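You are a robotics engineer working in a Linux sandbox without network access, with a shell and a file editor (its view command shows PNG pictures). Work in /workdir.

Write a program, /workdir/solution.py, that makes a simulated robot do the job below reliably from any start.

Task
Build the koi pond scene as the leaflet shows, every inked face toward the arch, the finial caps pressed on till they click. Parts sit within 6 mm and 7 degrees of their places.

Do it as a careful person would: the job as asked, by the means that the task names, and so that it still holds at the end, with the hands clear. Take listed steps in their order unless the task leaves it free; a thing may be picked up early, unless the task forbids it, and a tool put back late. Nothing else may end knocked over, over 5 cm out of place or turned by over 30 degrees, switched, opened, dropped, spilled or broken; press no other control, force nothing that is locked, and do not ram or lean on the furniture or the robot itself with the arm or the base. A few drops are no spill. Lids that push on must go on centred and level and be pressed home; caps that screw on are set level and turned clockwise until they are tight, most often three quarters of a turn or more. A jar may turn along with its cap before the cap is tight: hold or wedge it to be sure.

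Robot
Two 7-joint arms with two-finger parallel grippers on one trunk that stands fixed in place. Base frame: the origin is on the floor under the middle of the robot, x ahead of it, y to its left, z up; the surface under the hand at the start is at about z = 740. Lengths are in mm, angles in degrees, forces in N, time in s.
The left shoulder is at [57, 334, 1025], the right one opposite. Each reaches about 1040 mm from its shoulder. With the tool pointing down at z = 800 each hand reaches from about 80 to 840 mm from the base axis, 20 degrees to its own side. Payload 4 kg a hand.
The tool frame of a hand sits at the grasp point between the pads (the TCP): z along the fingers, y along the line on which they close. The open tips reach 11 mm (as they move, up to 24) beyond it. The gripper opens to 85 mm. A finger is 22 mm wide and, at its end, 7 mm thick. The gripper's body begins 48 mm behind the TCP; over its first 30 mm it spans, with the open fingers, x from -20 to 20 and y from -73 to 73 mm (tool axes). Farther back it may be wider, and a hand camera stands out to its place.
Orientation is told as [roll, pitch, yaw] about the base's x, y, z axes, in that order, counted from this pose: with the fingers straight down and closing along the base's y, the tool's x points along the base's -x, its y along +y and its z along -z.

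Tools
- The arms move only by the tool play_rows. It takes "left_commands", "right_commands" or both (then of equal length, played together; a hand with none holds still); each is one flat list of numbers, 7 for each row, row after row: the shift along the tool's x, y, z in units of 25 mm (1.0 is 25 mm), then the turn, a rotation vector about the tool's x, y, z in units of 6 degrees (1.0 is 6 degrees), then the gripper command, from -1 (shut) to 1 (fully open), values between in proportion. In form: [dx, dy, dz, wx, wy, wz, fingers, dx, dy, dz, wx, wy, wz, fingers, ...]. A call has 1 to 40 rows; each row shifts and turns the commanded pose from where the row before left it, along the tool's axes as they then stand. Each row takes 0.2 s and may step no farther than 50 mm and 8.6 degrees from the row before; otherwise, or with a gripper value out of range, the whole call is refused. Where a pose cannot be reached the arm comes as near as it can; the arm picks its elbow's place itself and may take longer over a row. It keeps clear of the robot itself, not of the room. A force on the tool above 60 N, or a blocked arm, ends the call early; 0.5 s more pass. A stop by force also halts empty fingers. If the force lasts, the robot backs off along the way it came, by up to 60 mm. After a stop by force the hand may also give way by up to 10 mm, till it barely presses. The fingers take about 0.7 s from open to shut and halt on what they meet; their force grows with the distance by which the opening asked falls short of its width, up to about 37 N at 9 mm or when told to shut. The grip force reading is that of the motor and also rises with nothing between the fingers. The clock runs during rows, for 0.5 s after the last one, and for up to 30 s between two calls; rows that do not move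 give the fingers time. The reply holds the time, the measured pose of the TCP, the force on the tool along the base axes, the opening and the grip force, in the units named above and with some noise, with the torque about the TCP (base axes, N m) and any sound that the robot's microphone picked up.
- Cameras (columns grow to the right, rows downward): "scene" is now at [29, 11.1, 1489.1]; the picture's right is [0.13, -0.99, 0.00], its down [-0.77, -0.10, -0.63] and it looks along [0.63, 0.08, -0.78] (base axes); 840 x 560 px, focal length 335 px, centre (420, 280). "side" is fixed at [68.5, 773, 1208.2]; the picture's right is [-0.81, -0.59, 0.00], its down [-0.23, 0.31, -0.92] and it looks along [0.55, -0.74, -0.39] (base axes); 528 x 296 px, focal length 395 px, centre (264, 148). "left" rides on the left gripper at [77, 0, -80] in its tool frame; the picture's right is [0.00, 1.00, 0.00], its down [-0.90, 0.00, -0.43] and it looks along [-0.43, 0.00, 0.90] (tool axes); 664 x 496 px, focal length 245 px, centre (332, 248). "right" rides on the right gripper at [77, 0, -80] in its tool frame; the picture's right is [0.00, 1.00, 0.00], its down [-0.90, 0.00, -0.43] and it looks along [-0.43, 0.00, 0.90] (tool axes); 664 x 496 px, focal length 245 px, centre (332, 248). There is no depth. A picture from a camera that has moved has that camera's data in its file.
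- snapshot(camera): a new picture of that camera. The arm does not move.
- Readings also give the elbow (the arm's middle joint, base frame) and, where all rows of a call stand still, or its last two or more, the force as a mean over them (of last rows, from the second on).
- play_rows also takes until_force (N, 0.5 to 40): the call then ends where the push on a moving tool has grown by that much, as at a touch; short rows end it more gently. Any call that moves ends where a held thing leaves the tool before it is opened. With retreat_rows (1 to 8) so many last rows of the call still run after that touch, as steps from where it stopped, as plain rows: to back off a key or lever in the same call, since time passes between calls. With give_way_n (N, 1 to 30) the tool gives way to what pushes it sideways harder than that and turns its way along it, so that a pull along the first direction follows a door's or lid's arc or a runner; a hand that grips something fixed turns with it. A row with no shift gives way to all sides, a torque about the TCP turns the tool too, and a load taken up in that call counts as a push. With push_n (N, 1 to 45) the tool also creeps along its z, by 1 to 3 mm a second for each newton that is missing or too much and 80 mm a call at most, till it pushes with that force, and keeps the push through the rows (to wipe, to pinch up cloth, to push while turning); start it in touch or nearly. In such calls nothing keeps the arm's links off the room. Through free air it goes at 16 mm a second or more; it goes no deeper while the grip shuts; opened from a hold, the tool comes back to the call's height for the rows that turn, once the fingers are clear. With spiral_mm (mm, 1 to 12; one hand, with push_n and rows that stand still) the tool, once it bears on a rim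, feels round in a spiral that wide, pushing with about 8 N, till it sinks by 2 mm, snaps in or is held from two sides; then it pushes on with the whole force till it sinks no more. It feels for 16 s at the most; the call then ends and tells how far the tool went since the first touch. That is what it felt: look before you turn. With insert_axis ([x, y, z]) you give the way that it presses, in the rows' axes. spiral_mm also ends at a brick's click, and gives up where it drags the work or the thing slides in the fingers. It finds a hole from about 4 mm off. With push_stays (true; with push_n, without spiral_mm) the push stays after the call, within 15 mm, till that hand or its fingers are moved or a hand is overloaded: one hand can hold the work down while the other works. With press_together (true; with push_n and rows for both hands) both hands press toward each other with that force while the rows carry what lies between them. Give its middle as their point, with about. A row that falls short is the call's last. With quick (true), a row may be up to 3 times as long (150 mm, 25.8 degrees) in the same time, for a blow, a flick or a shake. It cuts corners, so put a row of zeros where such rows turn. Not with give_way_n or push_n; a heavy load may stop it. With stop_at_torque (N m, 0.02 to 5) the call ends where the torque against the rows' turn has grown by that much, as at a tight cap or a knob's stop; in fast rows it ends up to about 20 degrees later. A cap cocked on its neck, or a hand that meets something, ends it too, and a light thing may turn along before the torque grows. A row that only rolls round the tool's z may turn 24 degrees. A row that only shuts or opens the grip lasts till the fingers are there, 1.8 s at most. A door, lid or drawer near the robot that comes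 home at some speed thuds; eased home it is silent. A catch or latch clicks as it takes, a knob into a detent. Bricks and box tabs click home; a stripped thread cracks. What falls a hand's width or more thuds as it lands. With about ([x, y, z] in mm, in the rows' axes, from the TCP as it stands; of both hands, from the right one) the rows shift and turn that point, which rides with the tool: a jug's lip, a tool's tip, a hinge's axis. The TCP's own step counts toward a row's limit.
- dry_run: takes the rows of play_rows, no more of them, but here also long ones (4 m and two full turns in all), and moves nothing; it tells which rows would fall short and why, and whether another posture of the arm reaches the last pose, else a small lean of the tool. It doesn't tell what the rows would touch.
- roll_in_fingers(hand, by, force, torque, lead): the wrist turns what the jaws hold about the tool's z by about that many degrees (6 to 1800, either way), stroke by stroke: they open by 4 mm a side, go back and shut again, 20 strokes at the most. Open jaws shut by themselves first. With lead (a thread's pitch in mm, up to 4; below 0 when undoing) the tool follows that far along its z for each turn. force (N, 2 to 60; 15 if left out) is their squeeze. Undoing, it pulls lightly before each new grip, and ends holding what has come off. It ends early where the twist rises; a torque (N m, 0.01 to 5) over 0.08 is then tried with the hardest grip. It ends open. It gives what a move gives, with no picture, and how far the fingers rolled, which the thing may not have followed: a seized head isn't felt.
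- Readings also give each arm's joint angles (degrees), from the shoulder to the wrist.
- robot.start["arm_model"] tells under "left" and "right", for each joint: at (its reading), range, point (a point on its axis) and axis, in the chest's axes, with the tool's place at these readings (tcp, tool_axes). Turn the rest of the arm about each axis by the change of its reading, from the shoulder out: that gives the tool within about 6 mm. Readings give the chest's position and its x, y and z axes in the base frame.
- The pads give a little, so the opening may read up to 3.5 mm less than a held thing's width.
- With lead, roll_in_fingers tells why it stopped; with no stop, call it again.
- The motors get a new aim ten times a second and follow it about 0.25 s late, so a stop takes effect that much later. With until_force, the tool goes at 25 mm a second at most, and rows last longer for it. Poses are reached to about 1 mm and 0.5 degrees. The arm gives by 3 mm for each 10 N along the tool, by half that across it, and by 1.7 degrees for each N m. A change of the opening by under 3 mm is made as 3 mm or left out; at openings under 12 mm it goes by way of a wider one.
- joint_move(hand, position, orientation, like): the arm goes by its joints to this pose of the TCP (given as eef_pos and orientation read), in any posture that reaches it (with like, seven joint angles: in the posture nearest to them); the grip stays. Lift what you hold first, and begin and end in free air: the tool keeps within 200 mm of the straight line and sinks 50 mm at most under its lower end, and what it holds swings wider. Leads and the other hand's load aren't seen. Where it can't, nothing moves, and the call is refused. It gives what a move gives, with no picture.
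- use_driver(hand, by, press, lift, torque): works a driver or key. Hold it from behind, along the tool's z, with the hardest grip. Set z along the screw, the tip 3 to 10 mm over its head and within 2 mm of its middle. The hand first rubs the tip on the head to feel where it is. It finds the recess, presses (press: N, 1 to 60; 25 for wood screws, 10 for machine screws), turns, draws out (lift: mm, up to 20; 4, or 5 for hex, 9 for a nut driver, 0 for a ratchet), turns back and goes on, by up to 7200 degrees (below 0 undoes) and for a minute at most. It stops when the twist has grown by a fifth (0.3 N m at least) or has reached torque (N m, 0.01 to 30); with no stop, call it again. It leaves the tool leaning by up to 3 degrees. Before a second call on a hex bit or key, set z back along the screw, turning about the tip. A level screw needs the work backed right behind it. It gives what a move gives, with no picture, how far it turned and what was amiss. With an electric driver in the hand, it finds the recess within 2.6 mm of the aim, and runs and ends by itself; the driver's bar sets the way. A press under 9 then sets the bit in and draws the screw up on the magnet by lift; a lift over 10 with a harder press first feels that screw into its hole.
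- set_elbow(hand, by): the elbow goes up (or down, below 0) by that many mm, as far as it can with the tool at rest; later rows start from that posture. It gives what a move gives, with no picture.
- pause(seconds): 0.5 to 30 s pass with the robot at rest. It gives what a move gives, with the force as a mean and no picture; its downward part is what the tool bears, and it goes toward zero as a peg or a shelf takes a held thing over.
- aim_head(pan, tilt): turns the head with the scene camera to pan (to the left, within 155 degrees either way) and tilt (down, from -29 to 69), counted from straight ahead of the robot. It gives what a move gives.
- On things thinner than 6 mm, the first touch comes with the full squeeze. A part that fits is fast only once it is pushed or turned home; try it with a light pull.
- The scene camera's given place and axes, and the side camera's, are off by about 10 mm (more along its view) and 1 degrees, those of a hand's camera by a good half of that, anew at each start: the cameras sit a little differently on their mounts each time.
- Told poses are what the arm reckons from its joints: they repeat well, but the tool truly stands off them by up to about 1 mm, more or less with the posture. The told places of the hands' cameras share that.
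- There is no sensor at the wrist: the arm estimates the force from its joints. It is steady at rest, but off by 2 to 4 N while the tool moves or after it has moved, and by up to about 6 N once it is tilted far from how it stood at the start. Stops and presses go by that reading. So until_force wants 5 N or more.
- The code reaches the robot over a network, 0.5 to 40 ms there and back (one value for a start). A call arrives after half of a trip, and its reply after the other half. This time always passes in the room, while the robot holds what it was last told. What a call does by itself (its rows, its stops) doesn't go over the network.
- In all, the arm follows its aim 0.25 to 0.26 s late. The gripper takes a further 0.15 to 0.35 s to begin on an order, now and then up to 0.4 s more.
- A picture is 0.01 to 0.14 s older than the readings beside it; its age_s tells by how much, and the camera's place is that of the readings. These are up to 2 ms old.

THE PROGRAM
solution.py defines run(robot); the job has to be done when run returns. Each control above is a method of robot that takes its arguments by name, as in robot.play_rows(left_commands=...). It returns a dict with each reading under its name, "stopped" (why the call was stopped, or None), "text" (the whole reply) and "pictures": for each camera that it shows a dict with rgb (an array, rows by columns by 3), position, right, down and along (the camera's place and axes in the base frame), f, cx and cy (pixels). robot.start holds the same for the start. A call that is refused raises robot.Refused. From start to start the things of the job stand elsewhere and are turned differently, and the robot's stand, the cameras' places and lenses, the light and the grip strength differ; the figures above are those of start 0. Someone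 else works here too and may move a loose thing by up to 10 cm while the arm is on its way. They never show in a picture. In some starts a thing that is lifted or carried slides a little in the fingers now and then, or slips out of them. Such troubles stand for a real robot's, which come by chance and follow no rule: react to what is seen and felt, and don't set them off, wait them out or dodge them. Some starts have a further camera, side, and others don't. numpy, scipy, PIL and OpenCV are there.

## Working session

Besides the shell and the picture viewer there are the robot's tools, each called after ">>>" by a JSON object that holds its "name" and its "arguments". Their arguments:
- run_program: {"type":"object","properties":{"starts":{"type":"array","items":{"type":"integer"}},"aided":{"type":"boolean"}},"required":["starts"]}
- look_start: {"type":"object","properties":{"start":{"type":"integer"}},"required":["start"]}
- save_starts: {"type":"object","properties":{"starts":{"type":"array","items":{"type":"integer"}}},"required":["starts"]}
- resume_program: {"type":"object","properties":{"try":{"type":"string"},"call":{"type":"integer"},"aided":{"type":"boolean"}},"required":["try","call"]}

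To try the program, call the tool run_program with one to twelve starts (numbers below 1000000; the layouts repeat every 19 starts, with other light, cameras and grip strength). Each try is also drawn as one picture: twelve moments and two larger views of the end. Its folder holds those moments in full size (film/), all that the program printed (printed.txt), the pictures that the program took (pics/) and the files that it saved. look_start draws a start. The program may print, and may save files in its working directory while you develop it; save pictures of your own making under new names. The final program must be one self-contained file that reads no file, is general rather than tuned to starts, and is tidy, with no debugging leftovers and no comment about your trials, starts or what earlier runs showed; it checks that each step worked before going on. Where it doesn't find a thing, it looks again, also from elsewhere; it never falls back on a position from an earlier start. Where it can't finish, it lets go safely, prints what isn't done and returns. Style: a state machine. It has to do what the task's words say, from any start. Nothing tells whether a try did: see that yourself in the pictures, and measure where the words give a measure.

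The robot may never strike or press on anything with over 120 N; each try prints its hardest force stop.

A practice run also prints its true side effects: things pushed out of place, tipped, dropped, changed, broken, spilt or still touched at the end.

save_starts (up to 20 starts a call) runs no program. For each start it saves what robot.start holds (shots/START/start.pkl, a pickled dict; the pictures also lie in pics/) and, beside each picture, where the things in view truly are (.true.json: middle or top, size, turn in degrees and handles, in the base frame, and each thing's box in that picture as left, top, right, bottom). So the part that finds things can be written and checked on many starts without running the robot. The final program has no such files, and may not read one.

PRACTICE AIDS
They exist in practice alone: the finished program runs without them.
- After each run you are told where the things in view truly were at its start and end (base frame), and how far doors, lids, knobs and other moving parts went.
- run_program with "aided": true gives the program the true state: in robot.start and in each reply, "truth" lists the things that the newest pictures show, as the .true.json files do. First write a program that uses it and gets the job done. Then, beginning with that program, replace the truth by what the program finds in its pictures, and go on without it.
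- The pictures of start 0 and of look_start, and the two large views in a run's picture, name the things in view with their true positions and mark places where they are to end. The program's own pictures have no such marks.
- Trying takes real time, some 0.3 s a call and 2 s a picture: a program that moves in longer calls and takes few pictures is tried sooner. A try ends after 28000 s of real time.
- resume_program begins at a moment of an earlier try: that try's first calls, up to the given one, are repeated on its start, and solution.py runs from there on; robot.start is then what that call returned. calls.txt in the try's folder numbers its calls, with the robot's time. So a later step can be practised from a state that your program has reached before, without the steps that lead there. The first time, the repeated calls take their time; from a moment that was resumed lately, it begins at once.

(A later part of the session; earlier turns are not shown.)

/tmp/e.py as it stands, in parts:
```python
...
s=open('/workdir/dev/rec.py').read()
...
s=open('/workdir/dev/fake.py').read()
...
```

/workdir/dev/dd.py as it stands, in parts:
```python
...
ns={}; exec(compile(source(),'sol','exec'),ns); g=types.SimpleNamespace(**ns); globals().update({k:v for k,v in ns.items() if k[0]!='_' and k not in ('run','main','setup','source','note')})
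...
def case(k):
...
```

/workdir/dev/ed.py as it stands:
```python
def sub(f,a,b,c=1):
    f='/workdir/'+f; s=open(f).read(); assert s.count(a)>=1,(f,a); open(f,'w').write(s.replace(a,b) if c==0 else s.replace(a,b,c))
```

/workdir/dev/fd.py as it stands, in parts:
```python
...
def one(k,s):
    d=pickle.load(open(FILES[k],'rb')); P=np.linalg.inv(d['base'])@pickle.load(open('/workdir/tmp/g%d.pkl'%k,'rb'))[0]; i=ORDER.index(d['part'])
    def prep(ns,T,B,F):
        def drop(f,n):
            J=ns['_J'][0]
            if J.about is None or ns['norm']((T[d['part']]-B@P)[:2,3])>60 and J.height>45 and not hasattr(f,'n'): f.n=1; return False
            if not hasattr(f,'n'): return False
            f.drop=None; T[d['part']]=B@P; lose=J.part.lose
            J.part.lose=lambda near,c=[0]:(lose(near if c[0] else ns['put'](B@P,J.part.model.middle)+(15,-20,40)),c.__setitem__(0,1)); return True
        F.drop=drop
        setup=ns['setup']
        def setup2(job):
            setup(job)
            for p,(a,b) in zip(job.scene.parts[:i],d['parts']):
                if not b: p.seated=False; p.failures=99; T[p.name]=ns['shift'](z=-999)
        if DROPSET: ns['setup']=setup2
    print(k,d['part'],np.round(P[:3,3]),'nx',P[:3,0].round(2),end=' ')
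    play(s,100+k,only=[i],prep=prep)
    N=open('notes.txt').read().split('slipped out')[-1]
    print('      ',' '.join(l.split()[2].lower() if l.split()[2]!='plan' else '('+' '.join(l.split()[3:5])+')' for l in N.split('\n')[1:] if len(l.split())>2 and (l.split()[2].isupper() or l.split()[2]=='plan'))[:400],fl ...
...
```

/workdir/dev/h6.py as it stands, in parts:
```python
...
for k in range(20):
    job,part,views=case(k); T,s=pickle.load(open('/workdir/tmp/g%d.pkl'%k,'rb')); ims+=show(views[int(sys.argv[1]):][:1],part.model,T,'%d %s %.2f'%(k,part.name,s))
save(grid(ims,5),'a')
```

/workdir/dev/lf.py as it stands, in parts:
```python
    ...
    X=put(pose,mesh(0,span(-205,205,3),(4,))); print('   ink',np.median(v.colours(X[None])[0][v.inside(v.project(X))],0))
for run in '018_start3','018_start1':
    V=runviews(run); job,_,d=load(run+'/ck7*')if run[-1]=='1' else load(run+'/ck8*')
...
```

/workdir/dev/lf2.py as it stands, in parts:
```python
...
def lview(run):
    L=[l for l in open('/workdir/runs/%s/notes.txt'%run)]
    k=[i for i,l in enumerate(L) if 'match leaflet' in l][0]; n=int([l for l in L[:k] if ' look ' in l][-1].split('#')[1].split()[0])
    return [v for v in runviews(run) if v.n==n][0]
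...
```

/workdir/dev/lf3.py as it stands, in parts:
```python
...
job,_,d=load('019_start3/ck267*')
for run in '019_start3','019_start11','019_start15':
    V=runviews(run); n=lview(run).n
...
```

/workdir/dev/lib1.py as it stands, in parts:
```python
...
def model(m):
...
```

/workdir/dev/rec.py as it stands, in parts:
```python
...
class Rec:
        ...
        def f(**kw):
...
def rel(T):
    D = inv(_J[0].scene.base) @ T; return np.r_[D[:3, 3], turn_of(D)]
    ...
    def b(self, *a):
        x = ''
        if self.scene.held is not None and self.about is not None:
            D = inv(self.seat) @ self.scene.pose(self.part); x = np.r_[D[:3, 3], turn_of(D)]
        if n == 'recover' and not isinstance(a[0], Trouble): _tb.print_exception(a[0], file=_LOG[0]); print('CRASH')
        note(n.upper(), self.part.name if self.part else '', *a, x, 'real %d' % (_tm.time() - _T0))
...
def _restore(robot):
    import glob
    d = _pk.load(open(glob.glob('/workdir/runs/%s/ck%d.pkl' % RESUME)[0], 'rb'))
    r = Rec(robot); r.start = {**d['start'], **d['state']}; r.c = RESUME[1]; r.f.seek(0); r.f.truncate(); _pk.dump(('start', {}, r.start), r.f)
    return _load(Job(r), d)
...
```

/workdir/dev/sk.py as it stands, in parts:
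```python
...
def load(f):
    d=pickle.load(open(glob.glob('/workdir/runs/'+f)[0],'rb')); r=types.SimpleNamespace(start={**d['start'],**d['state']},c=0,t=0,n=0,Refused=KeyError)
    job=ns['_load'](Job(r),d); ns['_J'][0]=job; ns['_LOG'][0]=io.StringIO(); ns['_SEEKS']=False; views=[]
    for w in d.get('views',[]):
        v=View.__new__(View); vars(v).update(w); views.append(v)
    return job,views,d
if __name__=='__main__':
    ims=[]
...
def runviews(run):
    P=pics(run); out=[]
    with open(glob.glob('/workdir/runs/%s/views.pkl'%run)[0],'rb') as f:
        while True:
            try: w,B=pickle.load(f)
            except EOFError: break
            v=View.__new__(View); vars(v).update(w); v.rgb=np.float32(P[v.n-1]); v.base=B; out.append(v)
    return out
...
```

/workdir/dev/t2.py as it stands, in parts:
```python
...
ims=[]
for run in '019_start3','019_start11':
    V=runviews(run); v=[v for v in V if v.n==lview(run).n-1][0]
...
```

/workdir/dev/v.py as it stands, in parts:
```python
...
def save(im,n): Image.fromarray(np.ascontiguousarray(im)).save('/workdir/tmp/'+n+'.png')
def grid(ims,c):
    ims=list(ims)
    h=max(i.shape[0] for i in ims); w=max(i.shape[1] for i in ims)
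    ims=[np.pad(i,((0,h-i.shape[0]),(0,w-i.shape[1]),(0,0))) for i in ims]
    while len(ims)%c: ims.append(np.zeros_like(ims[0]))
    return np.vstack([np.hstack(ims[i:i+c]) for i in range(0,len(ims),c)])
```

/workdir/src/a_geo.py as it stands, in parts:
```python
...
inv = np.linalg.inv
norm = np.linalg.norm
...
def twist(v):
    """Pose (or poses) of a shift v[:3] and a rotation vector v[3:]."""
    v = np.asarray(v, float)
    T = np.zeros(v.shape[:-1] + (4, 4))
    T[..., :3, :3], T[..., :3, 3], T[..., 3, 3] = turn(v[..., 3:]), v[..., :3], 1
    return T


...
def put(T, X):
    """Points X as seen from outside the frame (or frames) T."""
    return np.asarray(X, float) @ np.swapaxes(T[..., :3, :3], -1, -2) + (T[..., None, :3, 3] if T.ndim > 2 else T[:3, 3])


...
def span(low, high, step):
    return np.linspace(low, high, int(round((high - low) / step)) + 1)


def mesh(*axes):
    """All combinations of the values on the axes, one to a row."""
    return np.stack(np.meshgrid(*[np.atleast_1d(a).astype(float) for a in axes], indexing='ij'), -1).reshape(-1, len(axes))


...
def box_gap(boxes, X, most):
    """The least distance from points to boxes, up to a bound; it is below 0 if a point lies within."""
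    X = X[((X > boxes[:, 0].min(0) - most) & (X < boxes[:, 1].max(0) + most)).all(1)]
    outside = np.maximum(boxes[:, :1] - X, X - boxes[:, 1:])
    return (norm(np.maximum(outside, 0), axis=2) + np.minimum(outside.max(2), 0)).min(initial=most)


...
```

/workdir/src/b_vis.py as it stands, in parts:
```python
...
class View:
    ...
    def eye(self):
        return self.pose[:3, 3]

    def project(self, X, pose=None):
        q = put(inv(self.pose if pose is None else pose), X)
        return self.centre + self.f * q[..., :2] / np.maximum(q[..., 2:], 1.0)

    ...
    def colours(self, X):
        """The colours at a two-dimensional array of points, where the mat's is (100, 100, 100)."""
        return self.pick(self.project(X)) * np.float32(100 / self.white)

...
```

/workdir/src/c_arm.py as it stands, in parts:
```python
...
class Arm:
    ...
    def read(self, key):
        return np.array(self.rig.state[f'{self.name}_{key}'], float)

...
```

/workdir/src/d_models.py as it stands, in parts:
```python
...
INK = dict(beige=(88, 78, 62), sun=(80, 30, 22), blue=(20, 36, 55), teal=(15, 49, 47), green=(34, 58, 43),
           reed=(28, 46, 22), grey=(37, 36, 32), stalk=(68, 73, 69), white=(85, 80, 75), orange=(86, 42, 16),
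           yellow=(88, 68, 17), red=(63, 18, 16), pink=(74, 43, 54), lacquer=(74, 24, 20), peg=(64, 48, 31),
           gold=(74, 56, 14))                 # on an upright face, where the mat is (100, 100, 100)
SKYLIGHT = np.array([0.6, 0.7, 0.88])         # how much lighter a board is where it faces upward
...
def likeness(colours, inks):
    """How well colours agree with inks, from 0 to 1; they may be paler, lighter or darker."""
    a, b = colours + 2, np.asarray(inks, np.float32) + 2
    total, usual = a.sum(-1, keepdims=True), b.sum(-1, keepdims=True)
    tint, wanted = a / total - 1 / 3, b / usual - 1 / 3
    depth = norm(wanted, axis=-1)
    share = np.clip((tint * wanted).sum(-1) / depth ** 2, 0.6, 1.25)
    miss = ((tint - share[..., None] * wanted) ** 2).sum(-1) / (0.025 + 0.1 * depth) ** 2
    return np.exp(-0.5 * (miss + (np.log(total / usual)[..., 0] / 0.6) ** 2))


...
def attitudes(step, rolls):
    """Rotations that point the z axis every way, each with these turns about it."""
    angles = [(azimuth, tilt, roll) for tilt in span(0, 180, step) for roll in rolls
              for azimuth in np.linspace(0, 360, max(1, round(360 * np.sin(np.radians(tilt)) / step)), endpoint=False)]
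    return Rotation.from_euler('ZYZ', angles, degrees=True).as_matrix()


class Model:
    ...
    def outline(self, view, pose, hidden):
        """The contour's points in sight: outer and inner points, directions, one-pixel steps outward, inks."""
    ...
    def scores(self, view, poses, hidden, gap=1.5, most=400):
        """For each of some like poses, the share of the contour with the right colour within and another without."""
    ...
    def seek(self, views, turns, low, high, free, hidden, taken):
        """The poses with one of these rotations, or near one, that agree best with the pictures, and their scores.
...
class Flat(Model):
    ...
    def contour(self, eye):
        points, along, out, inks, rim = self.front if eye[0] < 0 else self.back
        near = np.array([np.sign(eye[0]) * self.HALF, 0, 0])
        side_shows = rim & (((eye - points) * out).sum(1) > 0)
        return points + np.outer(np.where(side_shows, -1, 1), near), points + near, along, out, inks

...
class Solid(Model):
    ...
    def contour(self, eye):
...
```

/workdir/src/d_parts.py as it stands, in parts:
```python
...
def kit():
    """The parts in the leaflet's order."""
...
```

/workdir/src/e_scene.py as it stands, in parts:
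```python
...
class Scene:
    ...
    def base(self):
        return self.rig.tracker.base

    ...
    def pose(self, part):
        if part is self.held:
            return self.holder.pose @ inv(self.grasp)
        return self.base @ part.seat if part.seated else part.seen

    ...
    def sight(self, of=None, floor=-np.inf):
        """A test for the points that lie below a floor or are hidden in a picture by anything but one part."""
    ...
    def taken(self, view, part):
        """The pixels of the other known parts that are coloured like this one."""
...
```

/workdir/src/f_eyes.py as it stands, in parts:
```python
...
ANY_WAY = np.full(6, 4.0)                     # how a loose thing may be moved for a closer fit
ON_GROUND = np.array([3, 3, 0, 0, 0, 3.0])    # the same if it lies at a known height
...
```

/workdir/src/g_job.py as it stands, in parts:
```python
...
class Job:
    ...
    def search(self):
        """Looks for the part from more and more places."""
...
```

```bash
cd /workdir/dev; export OMP_NUM_THREADS=1 OPENBLAS_NUM_THREADS=1; cat h1.py | head -30; cat > mv.py <<'E'
"""matches of a run: mv.py run call,call,..."""
from sk import *
import re
def matches(run):
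    V={v.n:v for v in runviews(run)}; out=[]; K=kit(); last=[]
    for l in open('/workdir/runs/%s/notes.txt'%run):
        w=l.split()
        if len(w)<4: continue
        if w[2]=='look': last.append((int(l.split('#')[1].split()[0]),w[3]))
        m=re.search(r'match (.*?) (\d) (\d\.\d\d) \[(.*)\]',l)
        if m and m.group(1)!='leaflet' and last:
            p=[p for p in K if p.name.endswith(m.group(1))][0]; n,cam=last[-1]
            if m.group(2)!='1': continue
            v=V[n]; x=np.array(m.group(4).split(),float)
            out.append(types.SimpleNamespace(call=int(w[0]),view=v,cam=cam,model=p.shown if abs(x[1])>140 else p.model,pose=v.base@twist(x),score=float(m.group(3)),name=m.group(1),x=x))
    return out
def crop(m,size=380,dots=True):
    v=m.view; X=v.project(put(m.pose,m.model.cloud)); c=(X.min(0)+X.max(0))/2; h=max(np.ptp(X,axis=0))/2+10; s=size/2/h
    M=np.array([[-s,0,size/2+s*c[0]],[0,-s,size/2+s*c[1]]]); im=cv2.warpAffine(np.uint8(v.rgb),M,(size,size),flags=cv2.INTER_CUBIC)
    if dots:
        for q in v.project(put(m.pose,m.model.contour(put(inv(m.pose),v.eye))[0])): cv2.circle(im,np.int32(M[:,:2]@q+M[:,2]),1,(255,0,255),-1)
    cv2.putText(im,'%d %s %.2f'%(m.call,m.cam,m.score),(4,14),0,.5,(255,255,0),1); return im
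if __name__=='__main__':
    M=matches(sys.argv[1]); ims=[]
    for c in eval(sys.argv[2]):
        m=[m for m in M if m.call>=c][0]; ims.append(crop(m)); print(m.call,m.view.white,m.x)
    save(grid(ims,4),'a')
E
python mv.py 020_start30 88,140,160,223,304,722,730,1098,1287,690,696,1365
```

```text
from dd import *
BINS=16
def edge_maps(view, inks, skip):
    """For each direction in the picture, where a patch of one of the inks ends in that direction."""
    rgb=cv2.GaussianBlur(view.rgb*np.float32(100/view.white),(0,0),0.6)
    like=np.float32(np.max([likeness(rgb,np.array(ink)*k) for ink in inks for k in (1,1.7)],0))*~skip
    at=lambda im,d: cv2.warpAffine(im,np.c_[np.eye(2),-d],im.shape[1::-1],borderMode=cv2.BORDER_REPLICATE)
    maps=[]
    for t in np.arange(BINS)*2*np.pi/BINS:
        n=1.6*np.array([np.cos(t),np.sin(t)]); s=n[::-1]*(1,-1); a=at(rgb,-n)
        change=np.abs(a-at(rgb,n)).sum(2)-np.abs(at(rgb,s)-at(rgb,-s)).sum(2)
        maps.append(at(like,-1.2*n)*np.clip(change/(0.2*a.sum(2)+7),0,1))
    return maps
def attitudes(step,rolls):
    out=[]
    for tilt in span(0,180,step):
        n=max(1,round(360*np.sin(np.radians(tilt))/step))
        for az in np.arange(n)*360/n:
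            out+=[(az,tilt,r) for r in rolls]
    return Rotation.from_euler('ZYZ',out,degrees=True).as_matrix()
def hunt(model,views,turns,low,high,rise,skips):
    radius=norm(model.high-model.low)/2; step=max(radius/12,2.)
    xs,ys,zs=(np.arange(a,b,step) for a,b in zip(low,(*high[:2],low[2]+rise+2*radius+2*step)))
    grid=mesh(zs,xs,ys)[:,[1,2,0]]; stride=np.array([len(ys),1,len(xs)*len(ys)]); centre=np.r_[(low[:2]+high[:2])/2,low[2]+25]
    volumes=[]
    for view,skip in zip(views,skips):
        k=2*int(round(step*view.f/norm(view.eye-centre)))+1; px=view.project(grid).reshape(-1,len(ys),2).astype(np.float32)
        disc=cv2.getStructuringElement(cv2.MORPH_ELLIPSE,(k,k))
        volumes.append([view.pick(px,np.uint8(3.4*cv2.blur(cv2.dilate(m,disc),(k//2+1,)*2)+.5),cv2.INTER_NEAREST).ravel() for m in edge_maps(view,model.palette,skip)])
    found=[]; size=(int(rise/step)+1)*stride[2]; per=84//len(views)
88 [164.2  167.22 145.77] [  83.73 -334.86   -3.      0.      0.      0.07]
145 [148.07 147.82 131.8 ] [ 57.86 -59.63  28.04   0.11  -0.16  -0.09]
167 [148.07 147.82 131.8 ] [ 56.47 -59.24  -1.76  -0.1   -0.26  -0.12]
226 [148.07 147.82 131.8 ] [ 56.79 -59.6   -0.6    0.4   -0.04  -0.12]
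311 [164.2  167.22 145.77] [76.14  1.25 25.18  0.65  0.02  0.03]
728 [148.07 147.82 131.8 ] [-56.88  25.65  27.27  -0.11   0.29  -0.09]
733 [148.07 147.82 131.8 ] [-56.77  26.51   0.56   1.35  -0.21  -0.05]
1103 [148.07 147.82 131.8 ] [-56.58 -24.8    0.71   0.9   -0.01   0.23]
1293 [164.2  167.22 145.77] [  85.23 -227.3    -3.      0.      0.      0.21]
695 [164.2  167.22 145.77] [-37.86   0.06  28.44  -0.36  -0.07  -0.35]
700 [164.2  167.22 145.77] [-38.53  -0.53   1.11   0.16   0.03   0.15]
1369 [164.2  167.22 145.77] [  90.99 -233.13   -5.45   -0.91   -0.61    7.36]
```

View /workdir/tmp/a.png

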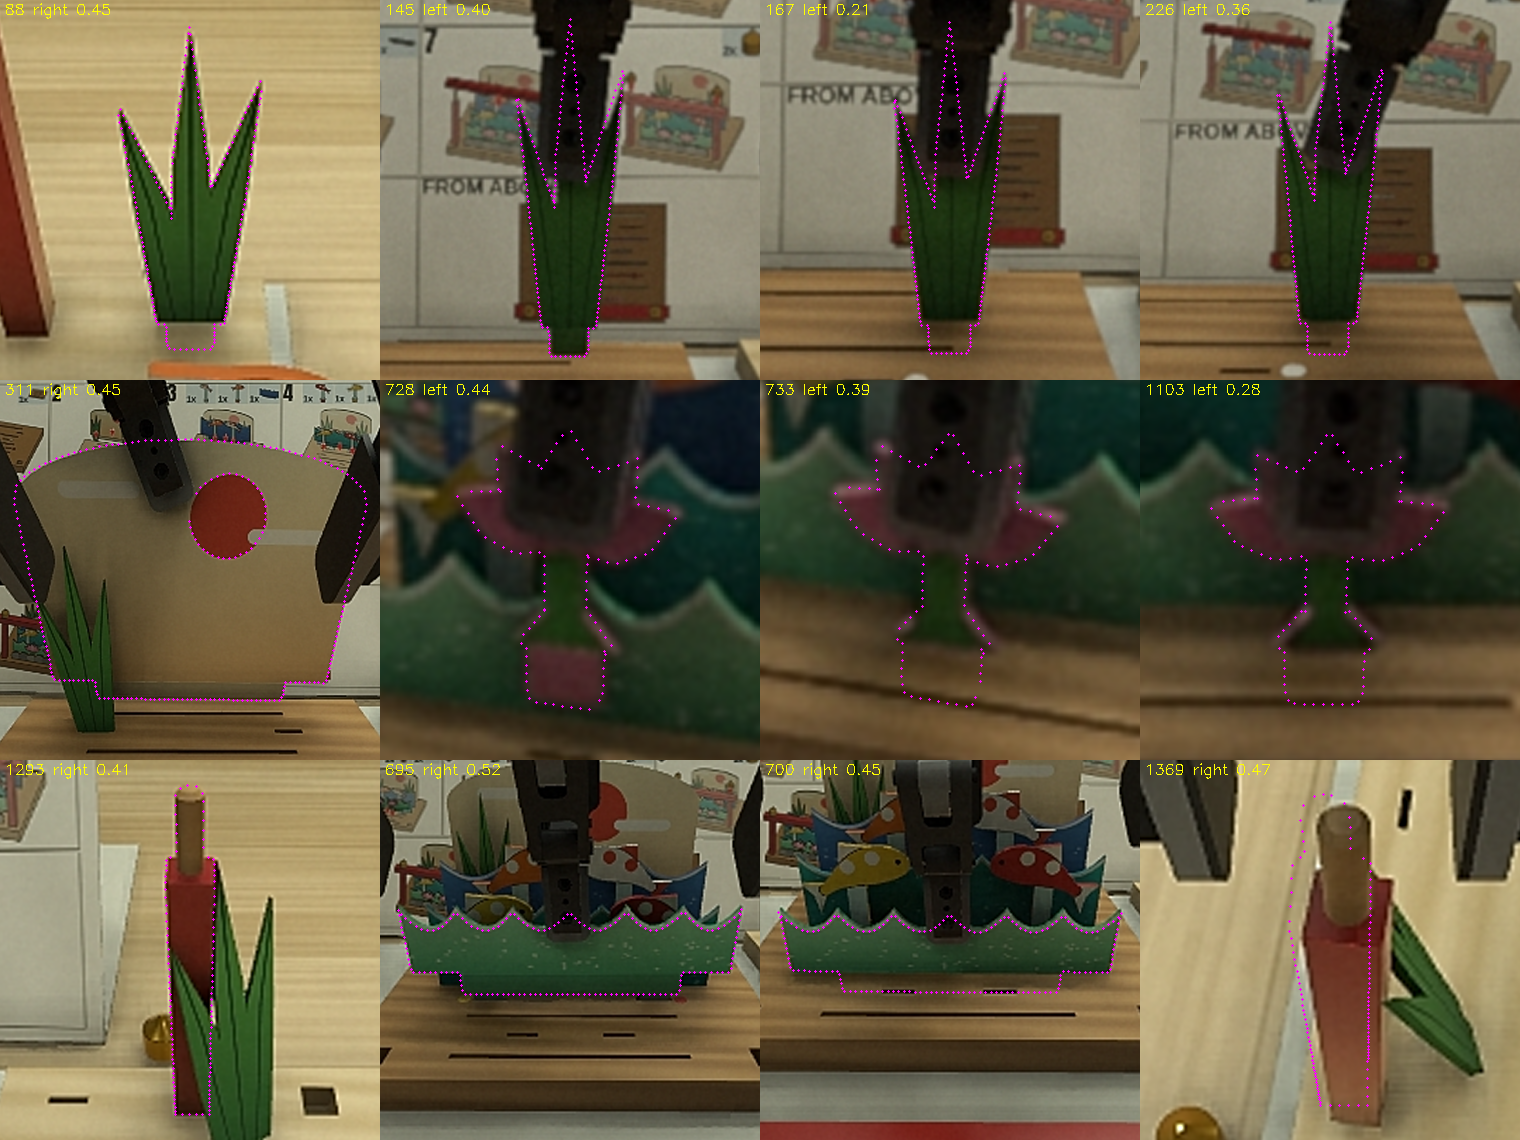

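```bash
cd /workdir/dev; export OMP_NUM_THREADS=1 OPENBLAS_NUM_THREADS=1; cat > ev.py <<'E'
from mv import *
def dataset(run):
    cks=sorted((int(f.split('/ck')[1][:-4]),f) for f in glob.glob('/workdir/runs/%s/ck*.pkl'%run)); out=[]; cur=None; prev=None
    for m in matches(run):
        if prev is not None and prev.view is m.view and prev.name==m.name: continue
        prev=m
        c=[f for n,f in cks if n<m.call]
        if not c: continue
        if cur!=c[-1]: cur=c[-1]; job,_,_=load(cur[len('/workdir/runs/'):])
        cands=[p for p in job.scene.parts if p.name.endswith(m.name)]
        part=job.part if job.part in cands and (job.scene.held is job.part or abs(m.x[1])<140) else min(cands,key=lambda p:norm((job.scene.pose(p) if job.scene.pose(p) is not None else np.eye(4))[:3,3]-m.pose[:3,3]))
        if job.scene.held is None and job.part is not None and job.part is not part: job.part.seated=True
        m.hidden=job.scene.sight(part,job.scene.top-(3 if abs(m.x[1])>140 else 0) if m.name not in('cap','beam') or m.x[2]>50 else -np.inf); m.run=run
        m.out=m.model.outline(m.view,m.pose,m.hidden); out.append(m)
    return out
if __name__=='__main__':
  names={v:k for k,v in INK.items()}
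  for run in '020_start22','020_start30':
    D=dataset(run); T=collections.defaultdict(list)
    for m in D:
        X,inner,_,across,inks=m.out
        if len(X)<10: continue
        a=m.view.colours(put(m.pose,inner-1.5*across)[None])[0]
        for ink in np.unique(inks,axis=0):
            k=(inks==ink).all(1)
            if k.sum()>8:
                c=np.median(a[k],0)+2; b=ink+2; w=b/b.sum()-1/3; t=c/c.sum()-1/3; sh=t@w/(w@w)
                T[min(INK,key=lambda n:norm(np.array(INK[n])*(1+m.model.lit*abs(m.pose[2,0])*SKYLIGHT)-ink)),m.cam].append((np.log(c.sum()/b.sum()),sh,norm(t-sh*w)/(.025+.1*norm(w))))
    print(run)
    for k in sorted(T): A=np.array(T[k]); print('  %-8s %-5s n%2d'%(*k,len(A)),'log',np.percentile(A[:,0],(0,50,100)),'share',np.percentile(A[:,1],(0,50,100)),'off',np.percentile(A[:,2],(50,100)))
E
python ev.py
```

```text
020_start22
  beige    left  n 1 log [0.13 0.13 0.13] share [0.96 0.96 0.96] off [0.18 0.18]
  beige    right n 3 log [-0.4  -0.22 -0.15] share [1.05 1.11 1.23] off [0.16 0.45]
  blue     left  n 1 log [0.18 0.18 0.18] share [0.99 0.99 0.99] off [0.09 0.09]
  blue     right n 3 log [-0.13  0.09  0.09] share [0.78 0.81 0.91] off [0.03 0.71]
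  gold     right n 5 log [-0.12  0.07  0.12] share [0.65 0.76 0.8 ] off [0.23 0.83]
  green    left  n 1 log [0.35 0.35 0.35] share [0.74 0.74 0.74] off [0.49 0.49]
  grey     left  n 1 log [0.49 0.49 0.49] share [0.65 0.65 0.65] off [0.23 0.23]
  grey     right n 3 log [0.28 0.33 0.38] share [0.82 0.84 0.94] off [0.51 0.58]
  lacquer  left  n 6 log [-0.35 -0.26 -0.01] share [1.02 1.12 1.18] off [0.03 0.16]
  lacquer  right n 3 log [0.02 0.05 0.33] share [0.84 0.84 0.87] off [0.49 0.52]
  orange   left  n 3 log [-0.21 -0.11  0.21] share [0.81 0.86 0.92] off [0.13 0.31]
  orange   right n 1 log [0.2 0.2 0.2] share [0.97 0.97 0.97] off [0.02 0.02]
  peg      left  n 1 log [-0.14 -0.14 -0.14] share [1.05 1.05 1.05] off [0.04 0.04]
  peg      right n 2 log [0.12 0.12 0.12] share [1.06 1.09 1.13] off [0.07 0.1 ]
  pink     left  n 6 log [-0.52 -0.2   0.1 ] share [1.03 1.14 1.23] off [0.64 0.87]
  pink     right n 2 log [0.22 0.24 0.27] share [1.   1.01 1.02] off [0.45 0.5 ]
  red      left  n 3 log [-0.16 -0.13  0.04] share [0.92 1.02 1.06] off [0.03 0.05]
  red      right n 1 log [0.18 0.18 0.18] share [1.01 1.01 1.01] off [0.06 0.06]
  reed     left  n12 log [-0.44 -0.09  0.17] share [0.96 1.02 1.16] off [0.12 0.84]
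  reed     right n 4 log [0.09 0.13 0.19] share [0.84 0.91 1.02] off [0.6  0.72]
  stalk    left  n12 log [-0.06  0.12  0.31] share [0.82 1.02 1.15] off [0.27 0.45]
  stalk    right n 4 log [0.18 0.25 0.32] share [0.95 1.02 1.08] off [0.15 0.37]
  sun      left  n 4 log [-0.16 -0.06  0.01] share [0.92 1.02 1.08] off [0.05 0.18]
  sun      right n 4 log [-0.    0.06  0.21] share [0.89 1.02 1.02] off [0.09 0.15]
  teal     left  n 1 log [0.21 0.21 0.21] share [1.01 1.01 1.01] off [0.1 0.1]
  teal     right n 3 log [0.01 0.18 0.27] share [0.8  0.83 0.87] off [0.16 0.23]
  white    left  n12 log [-0.12  0.12  0.33] share [1.01 1.21 1.89] off [0.06 0.35]
  white    right n 4 log [0.22 0.27 0.29] share [0.91 1.19 1.52] off [0.08 0.09]
  yellow   left  n 3 log [-0.25 -0.05  0.15] share [0.83 0.9  0.9 ] off [0.09 0.09]
  yellow   right n 1 log [0.2 0.2 0.2] share [0.88 0.88 0.88] off [0.01 0.01]
020_start30
  beige    left  n 1 log [-0.12 -0.12 -0.12] share [0.95 0.95 0.95] off [0.13 0.13]
  beige    right n 5 log [-0.59 -0.5  -0.48] share [1.07 1.16 1.38] off [0.37 0.39]
  blue     left  n 1 log [0.06 0.06 0.06] share [0.77 0.77 0.77] off [0.08 0.08]
  blue     right n 3 log [-0.46 -0.12 -0.07] share [0.79 0.8  0.92] off [0.11 0.69]
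  gold     left  n 2 log [-0.19 -0.08  0.03] share [0.73 0.82 0.9 ] off [0.2  0.28]
  gold     right n 2 log [-0.4  -0.34 -0.28] share [0.92 0.97 1.01] off [0.57 0.82]
  green    left  n 1 log [0.13 0.13 0.13] share [0.71 0.71 0.71] off [0.61 0.61]
  green    right n 3 log [-0.27 -0.17 -0.15] share [0.63 0.65 0.88] off [1.   1.13]
  grey     left  n 1 log [0.14 0.14 0.14] share [0.89 0.89 0.89] off [0.17 0.17]
  grey     right n 3 log [-0.1  -0.08  0.08] share [0.96 1.35 1.41] off [0.67 0.69]
  lacquer  left  n 6 log [-0.51 -0.33 -0.19] share [0.79 1.03 1.13] off [0.32 0.61]
  lacquer  right n 7 log [-0.55  0.09  0.24] share [0.04 0.59 1.03] off [0.72 2.26]
  orange   left  n 3 log [-0.42 -0.41 -0.22] share [0.94 0.95 0.96] off [0.13 0.24]
  orange   right n 1 log [-0.26 -0.26 -0.26] share [1.14 1.14 1.14] off [0.11 0.11]
  peg      right n 6 log [-0.25  0.23  0.58] share [0.41 0.77 1.28] off [0.15 0.2 ]
  pink     left  n16 log [-0.75 -0.39 -0.01] share [0.83 1.09 1.25] off [0.7  0.99]
  pink     right n 2 log [-0.11 -0.06 -0.02] share [1.08 1.13 1.18] off [0.38 0.4 ]
  red      left  n 3 log [-0.33 -0.32 -0.13] share [0.89 0.93 1.05] off [0.15 0.3 ]
  red      right n 1 log [-0.19 -0.19 -0.19] share [1.14 1.14 1.14] off [0.32 0.32]
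  reed     left  n28 log [-0.58 -0.35  0.1 ] share [0.79 0.98 1.09] off [0.79 1.5 ]
  reed     right n 4 log [-0.4  -0.18 -0.07] share [1.13 1.14 1.16] off [0.91 1.01]
  stalk    left  n12 log [-0.27 -0.16 -0.05] share [0.74 0.92 1.12] off [0.08 0.24]
  stalk    right n 4 log [-0.17 -0.13 -0.1 ] share [1.09 1.1  1.37] off [0.63 0.78]
  sun      left  n 4 log [-0.33 -0.27 -0.22] share [0.76 0.96 1.01] off [0.12 0.4 ]
  sun      right n 6 log [-0.36 -0.3  -0.27] share [1.12 1.14 1.16] off [0.17 0.24]
  teal     left  n 1 log [0.05 0.05 0.05] share [0.84 0.84 0.84] off [0.36 0.36]
  teal     right n 3 log [-0.3  -0.06 -0.05] share [0.83 0.87 0.9 ] off [0.31 0.34]
  white    left  n12 log [-0.46 -0.18 -0.08] share [1.24 1.67 2.29] off [0.1  0.72]
  white    right n 4 log [-0.19 -0.09 -0.02] share [1.14 1.65 2.07] off [0.04 0.15]
  yellow   left  n 3 log [-0.38 -0.31 -0.21] share [0.9  0.91 0.94] off [0.03 0.07]
  yellow   right n 1 log [-0.09 -0.09 -0.09] share [1.01 1.01 1.01] off [0.1 0.1]
```

```bash
cd /workdir/dev; export OMP_NUM_THREADS=1 OPENBLAS_NUM_THREADS=1; cat > ev2.py <<'E'
from ev import *
def mk(add=2,flat=0,sig=.6,t0=.025,t1=.1,lo=.6,hi=1.25,dark=0):
    def likeness(colours, inks):
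        a, b = colours + add, np.asarray(inks, np.float32) + add
        total, usual = a.sum(-1, keepdims=True), b.sum(-1, keepdims=True)
        tint, wanted = a / total - 1 / 3, b / usual - 1 / 3
        depth = norm(wanted, axis=-1)
        share = np.clip((tint * wanted).sum(-1) / depth ** 2, lo, hi)
        miss = ((tint - share[..., None] * wanted) ** 2).sum(-1) / (t0 + t1 * depth) ** 2
        l=np.log(total / usual)[..., 0]
        return np.exp(-0.5 * (miss + (np.maximum(np.abs(l+dark)-flat,0) / sig) ** 2))
    return likeness
D=[m for run in ('020_start22','020_start30','019_start15','019_start11','018_start1') for m in dataset(run) if len(m.out[0])>=10 and m.name!='cap' and not (run=='020_start30' and 1285<m.call<1430)]
print(len(D)); rng=np.random.default_rng(0); N=[]
for m in D:
    big=m.model.high[1]>60
    for d in ((0,0,38),(-45,0,0)) if big else ((0,24,0),(0,-24,0)):
        if rng.random()<.6: N.append((m,m.pose@twist(d+mesh(0,span(-4.5,4.5,1.5),span(-4.5,4.5,1.5),0,0,0)[:,:3]@np.eye(3) if 0 else np.c_[d+mesh(0,span(-4.5,4.5,1.5),span(-4.5,4.5,1.5)),np.zeros((49,3))])))
for name,kw in dict(old={},flat=dict(flat=.35,sig=.5,dark=.15),flat2=dict(flat=.45,sig=.45,dark=.2,add=4),wide=dict(flat=.45,sig=.45,dark=.2,add=4,t1=.16),wide2=dict(flat=.45,sig=.45,dark=.2,add=2,t1=.18,t0=.022,lo=.55),wide3=dict(flat=.5,sig=.5,dark=.25,add=3,t1=.22,t0=.02,lo=.65,hi=1.3)).items():
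    ns['likeness']=mk(**kw)
    P=np.array([m.model.scores(m.view,m.pose[None],m.hidden)[0] for m in D]); Q=np.array([m.model.scores(m.view,b,m.hidden).max() for m,b in N])
    print(name,'pos',np.percentile(P,(0,2,10,25,50)),'neg',np.percentile(Q,(50,75,90,98,100)),'auc %.4f'%(P[:,None]>Q).mean(),[(D[i].name,D[i].call) for i in np.argsort(P)[:4]],[(N[i][0].name) for i in np.argsort(-Q)[:6]])
E
python ev2.py
```

```text
Traceback (most recent call last):
  File "/workdir/dev/ev2.py", line 13, in <module>
    D=[m for run in ('020_start22','020_start30','019_start15','019_start11','018_start1') for m in dataset(run) if len(m.out[0])>=10 and m.name!='cap' and not (run=='020_start30' and 1285<m.call<1430)]
                                                                                                    ~~~~~~~^^^^^
  File "/workdir/dev/ev.py", line 4, in dataset
    for m in matches(run):
             ~~~~~~~^^^^^
  File "/workdir/dev/mv.py", line 14, in matches
    v=V[n]; x=np.array(m.group(4).split(),float)
      ~^^^
KeyError: 18
```

```bash
cd /workdir/dev; export OMP_NUM_THREADS=1 OPENBLAS_NUM_THREADS=1; sed -i "s/,'018_start1')/)/" ev2.py; sed -i "s/if m.group(2)!='1': continue/if m.group(2)!='1' or n not in V: continue/" mv.py; python ev2.py
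```

```text
156
old pos [0.21 0.36 0.45 0.58 0.7 ] neg [0.1  0.14 0.18 0.33 0.41] auc 0.9988 [('reed', 167), ('lily', 1115), ('lily', 1103), ('reed', 226)] ['beam', 'beam', 'beam', 'beam', 'sky', 'yellow koi']
flat pos [0.28 0.46 0.56 0.66 0.79] neg [0.11 0.16 0.2  0.38 0.47] auc 0.9997 [('reed', 167), ('lily', 1115), ('lily', 1103), ('reed', 226)] ['beam', 'beam', 'beam', 'beam', 'sky', 'beam']
flat2 pos [0.33 0.49 0.58 0.67 0.81] neg [0.11 0.17 0.21 0.38 0.47] auc 0.9998 [('reed', 167), ('reed', 226), ('reed', 274), ('reed', 88)] ['beam', 'beam', 'beam', 'beam', 'sky', 'beam']
wide pos [0.42 0.57 0.64 0.71 0.84] neg [0.13 0.18 0.23 0.4  0.51] auc 0.9999 [('reed', 167), ('reed', 274), ('reed', 226), ('lily', 1103)] ['beam', 'beam', 'beam', 'beam', 'beam', 'sky']
wide2 pos [0.38 0.55 0.62 0.69 0.83] neg [0.13 0.18 0.23 0.43 0.54] auc 0.9999 [('reed', 167), ('lily', 1115), ('lily', 1103), ('reed', 274)] ['beam', 'beam', 'beam', 'beam', 'beam', 'beam']
wide3 pos [0.44 0.58 0.64 0.72 0.83] neg [0.13 0.18 0.23 0.41 0.52] auc 0.9999 [('reed', 167), ('reed', 274), ('reed', 226), ('lily', 972)] ['beam', 'beam', 'beam', 'beam', 'beam', 'beam']
```

```bash
cd /workdir/dev; export OMP_NUM_THREADS=1 OPENBLAS_NUM_THREADS=1; PYTHONPATH=.:$PYTHONPATH python - <<'E'
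from ed import sub
sub('src/d_models.py','''    a, b = colours + 2, np.asarray(inks, np.float32) + 2''','''    a, b = colours + 4, np.asarray(inks, np.float32) + 4''')
sub('src/d_models.py','''(0.025 + 0.1 * depth) ** 2
    return np.exp(-0.5 * (miss + (np.log(total / usual)[..., 0] / 0.6) ** 2))''','''(0.023 + 0.16 * depth) ** 2
    shade = np.maximum(np.abs(np.log(total / usual)[..., 0] + 0.15) - 0.45, 0) / 0.45
    return np.exp(-0.5 * (miss + shade ** 2))''')
E
cat > ev3.py <<'E'
from sk import *
def run(k):
    job,part,views=case(k); sc=job.scene; G=pickle.load(open('/workdir/tmp/g%d.pkl'%k,'rb'))[0]; part.seen=None; part.seated=False; part.strayed=True; part.shown=part.model
    point=put(G,part.model.middle)+(25,-30,0); reach=100+part.model.size/2; ground=sc.top-29; t=time.time(); ns['_SEEKS']=False
    R=part.model.seek(views,part.attitudes(),np.r_[point[:2]-reach,ground-2],np.r_[point[:2]+reach,ground+60],ANY_WAY,sc.sight(part),[sc.taken(v,part) for v in views])
    d=[cKDTree(put(G,part.model.cloud)).query(put(P,part.model.cloud))[0].max() for P,s in R]
    print(k,part.name,'best %.2f off %.1f'%(R[0][1],d[0]),'| false %.2f'%max([s for (P,s),e in zip(R,d) if e>25]+[0]),'near %.2f'%max([s for (P,s),e in zip(R,d) if 25>=e>6]+[0]),'%.0fs'%(time.time()-t),flush=True)
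for k in eval(sys.argv[1]): run(k)
E
(python ev3.py "range(0,20,2)" > ../tmp/e1.out 2>&1 &); python ev3.py "range(1,20,2)"; sleep 8; cat ../tmp/e1.out
```

```text
1 sky best 0.60 off 11.5 | false 0.41 near 0.60 8s
3 teal wave best 0.95 off 3.0 | false 0.00 near 0.00 7s
5 red koi best 0.65 off 0.0 | false 0.41 near 0.36 10s
7 left lily best 0.45 off 5.2 | false 0.00 near 0.44 10s
9 right post best 0.70 off 4.1 | false 0.67 near 0.65 10s
11 blue wave best 0.81 off 3.8 | false 0.56 near 0.66 8s
13 teal wave best 0.95 off 0.0 | false 0.00 near 0.69 8s
15 green wave best 0.86 off 0.1 | false 0.65 near 0.77 8s
17 pebbles best 0.70 off 0.1 | false 0.00 near 0.37 7s
19 right post best 0.67 off 154.0 | false 0.67 near 0.64 10s
0 right reed best 0.68 off 187.9 | false 0.68 near 0.00 7s
2 orange koi best 0.71 off 0.0 | false 0.41 near 0.00 9s
4 yellow koi best 0.92 off 0.3 | false 0.00 near 0.75 9s
6 green wave best 0.79 off 0.1 | false 0.00 near 0.00 7s
8 right lily best 0.70 off 0.1 | false 0.00 near 0.57 11s
10 left reed best 0.74 off 0.3 | false 0.00 near 0.71 8s
12 white koi best 0.81 off 0.3 | false 0.00 near 0.67 10s
14 yellow koi best 0.89 off 0.0 | false 0.50 near 0.72 11s
16 left lily best 0.63 off 0.1 | false 0.30 near 0.00 13s
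```

```bash
cd /workdir/dev; export OMP_NUM_THREADS=1 OPENBLAS_NUM_THREADS=1; cat > ev4.py <<'E'
from sk import *
for run in '020_start22','020_start30','019_start15','019_start11':
    ck=min((int(f.split('/ck')[1][:-4]) for f in glob.glob('/workdir/runs/%s/ck*.pkl'%run))); job,_,d=load('%s/ck%d.pkl'%(run,ck)); sc=job.scene; part=sc.parts[-1]; sc.parts[-2].seen=part.seen=None
    L=open('/workdir/runs/%s/notes.txt'%run).read().split('\n'); ns_=[]
    for i,l in enumerate(L):
        if 'seek cap 1' in l: ns_.append(int([x for x in L[:i] if ' look ' in x][-1].split('#')[1].split()[0]))
    V={v.n:v for v in runviews(run)}
    for n in sorted(set(ns_))[:4]:
        v=V[n]; d=v.pose[:3,2]; point=v.eye+d*(sc.top-20-v.eye[2])/d[2]; reach=np.array([150,230,0])+part.model.size/2*np.array([1,1,0])
        R=part.model.seek([v],part.rests,point-reach,point+reach,ON_GROUND,sc.sight(part),[sc.taken(v,part)]); body=part.model.cloud
        print(run,n,' '.join('%.2f%s(%d,%d)'%(s,'' if all(box_gap(box[None], put(inv(T) @ P, body), 0) > -5 for T, box in sc.boards) else 'X',*rel(P)[:2]) for P,s in R))
for f in sorted(glob.glob('/workdir/runs/02[0]*/seek*.pkl')+glob.glob('/workdir/runs/019_start11/seek[23]*.pkl')):
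    job,views,d=load(f[14:]); part=job.part; sc=job.scene
    if d['part']!='cap': continue
    part.seen=None; R=part.model.seek(views,part.rests,*d['args'][1:],sc.sight(part),[sc.taken(v,part) for v in views]); print(f[14:],'%.2f ->'%d['found'][1],' '.join('%.2f(%d,%d,%d)'%(s,*rel(P)[:2],P[2,2]+.5) for P,s in R[:4]))
E
python ev4.py
```

```text
020_start22 7 0.95(-124,-325) 0.95(-124,-325) 0.94(-117,-337) 0.94(-117,-337) 0.85(-127,-333) 0.82(-113,-330) 0.82(-115,-336) 0.79(-125,-338)
020_start22 8 0.91(129,-244) 0.85(128,-254) 0.83(129,-252) 0.82(113,-248) 0.81(116,-252) 0.71(119,-242) 0.58(121,-257) 0.54(124,-240)
020_start30 8 0.90(-172,-318) 0.90(-172,-318) 0.82(-158,-321) 0.76(-164,-326) 0.75(-164,-313) 0.74(-165,-326) 0.66(-159,-323) 0.62(-167,-312)
020_start30 9 0.94(140,-212) 0.81(138,-208) 0.78(135,-221) 0.77(139,-219) 0.74(124,-213) 0.67(126,-218) 0.63(128,-206) 0.62(130,-205)
019_start15 8 0.84(-128,-337) 0.80(-138,-333) 0.78(-133,-344) 0.78(-133,-344) 0.76(-143,-336) 0.69(-140,-344) 0.69(-132,-341) 0.66(-132,-331)
019_start15 9 0.57(168,-454) 0.07(176,-454) 0.03(182,-291) 0.02(178,-312) 0.02(196,-298) 0.02(181,-306) 0.00(167,-293) 0.00(150,-313)
019_start15 41 0.74X(-83,114) 0.66X(-92,114) 0.00X(-57,-32) 0.00X(-74,46) 0.00X(0,-55) 0.00X(1,108) 0.00X(-5,-56) 0.00X(-44,-12)
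019_start15 43 0.76X(-87,112) 0.73X(-83,113) 0.56X(-94,114) 0.00X(-5,-56) 0.00X(-3,-36) 0.00X(-19,-56) 0.00X(-76,8) 0.00X(-2,-60)
019_start11 7 0.90(-172,-319) 0.90(-173,-319) 0.82(-158,-321) 0.81(-158,-320) 0.79(-167,-313) 0.79(-165,-326) 0.77(-165,-326) 0.67(-159,-323)
019_start11 8 0.92(137,-206) 0.91(138,-214) 0.83(139,-209) 0.70(137,-218) 0.66(135,-221) 0.66(126,-205) 0.57(129,-205) 0.28(116,-213)
019_start11 52 0.97(-139,109) 0.96(-130,120) 0.95(-131,121) 0.94(-140,110) 0.83(-130,110) 0.81(-138,122) 0.72(-143,116) 0.66(-139,123)
019_start11 55 0.98(-131,121) 0.98(-131,120) 0.97(-139,109) 0.97(-139,109) 0.87(-130,110) 0.80(-139,122) 0.70(-143,117) 0.69(-139,123)
019_start11/seek218_9.pkl 0.77 -> 0.85(-172,-319,0) 0.85(-172,-319,0) 0.67(-157,-321,0) 0.64(-161,-312,0)
019_start11/seek257_10.pkl 0.66 -> 0.92(137,-212,1) 0.75(133,-219,0) 0.73(142,-206,0) 0.71(130,-211,0)
019_start11/seek352_11.pkl 0.59 -> 0.89(-135,116,1) 0.66(-139,111,0) 0.65(-138,110,0) 0.64(-129,123,0)
019_start11/seek369_13.pkl 0.57 -> 0.89(-135,116,1) 0.66(-139,111,0) 0.64(-129,123,0) 0.64(-138,109,0)
019_start11/seek385_15.pkl 0.58 -> 0.89(-135,116,1) 0.67(-139,111,0) 0.64(-138,109,0) 0.64(-129,123,0)
020_start22/seek1013_13.pkl 0.85 -> 0.92(133,-243,0) 0.87(128,-247,1) 0.85(133,-244,0) 0.83(121,-253,0)
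020_start22/seek1038_14.pkl 0.78 -> 0.86(-124,-281,0) 0.71(-133,-270,0) 0.64(-129,-264,0) 0.62(-123,-269,0)
020_start22/seek965_12.pkl 0.76 -> 0.84(-118,-336,0) 0.68(-125,-323,0) 0.65(-120,-319,0) 0.64(-116,-324,0)
020_start30/seek1508_36.pkl 0.80 -> 0.91(-172,-318,0) 0.69(-158,-320,0) 0.69(-170,-320,0) 0.68(-160,-311,0)
020_start30/seek1544_37.pkl 0.80 -> 0.74(145,-210,0) 0.73(129,-210,0) 0.72(141,-205,0) 0.72(132,-220,0)
```

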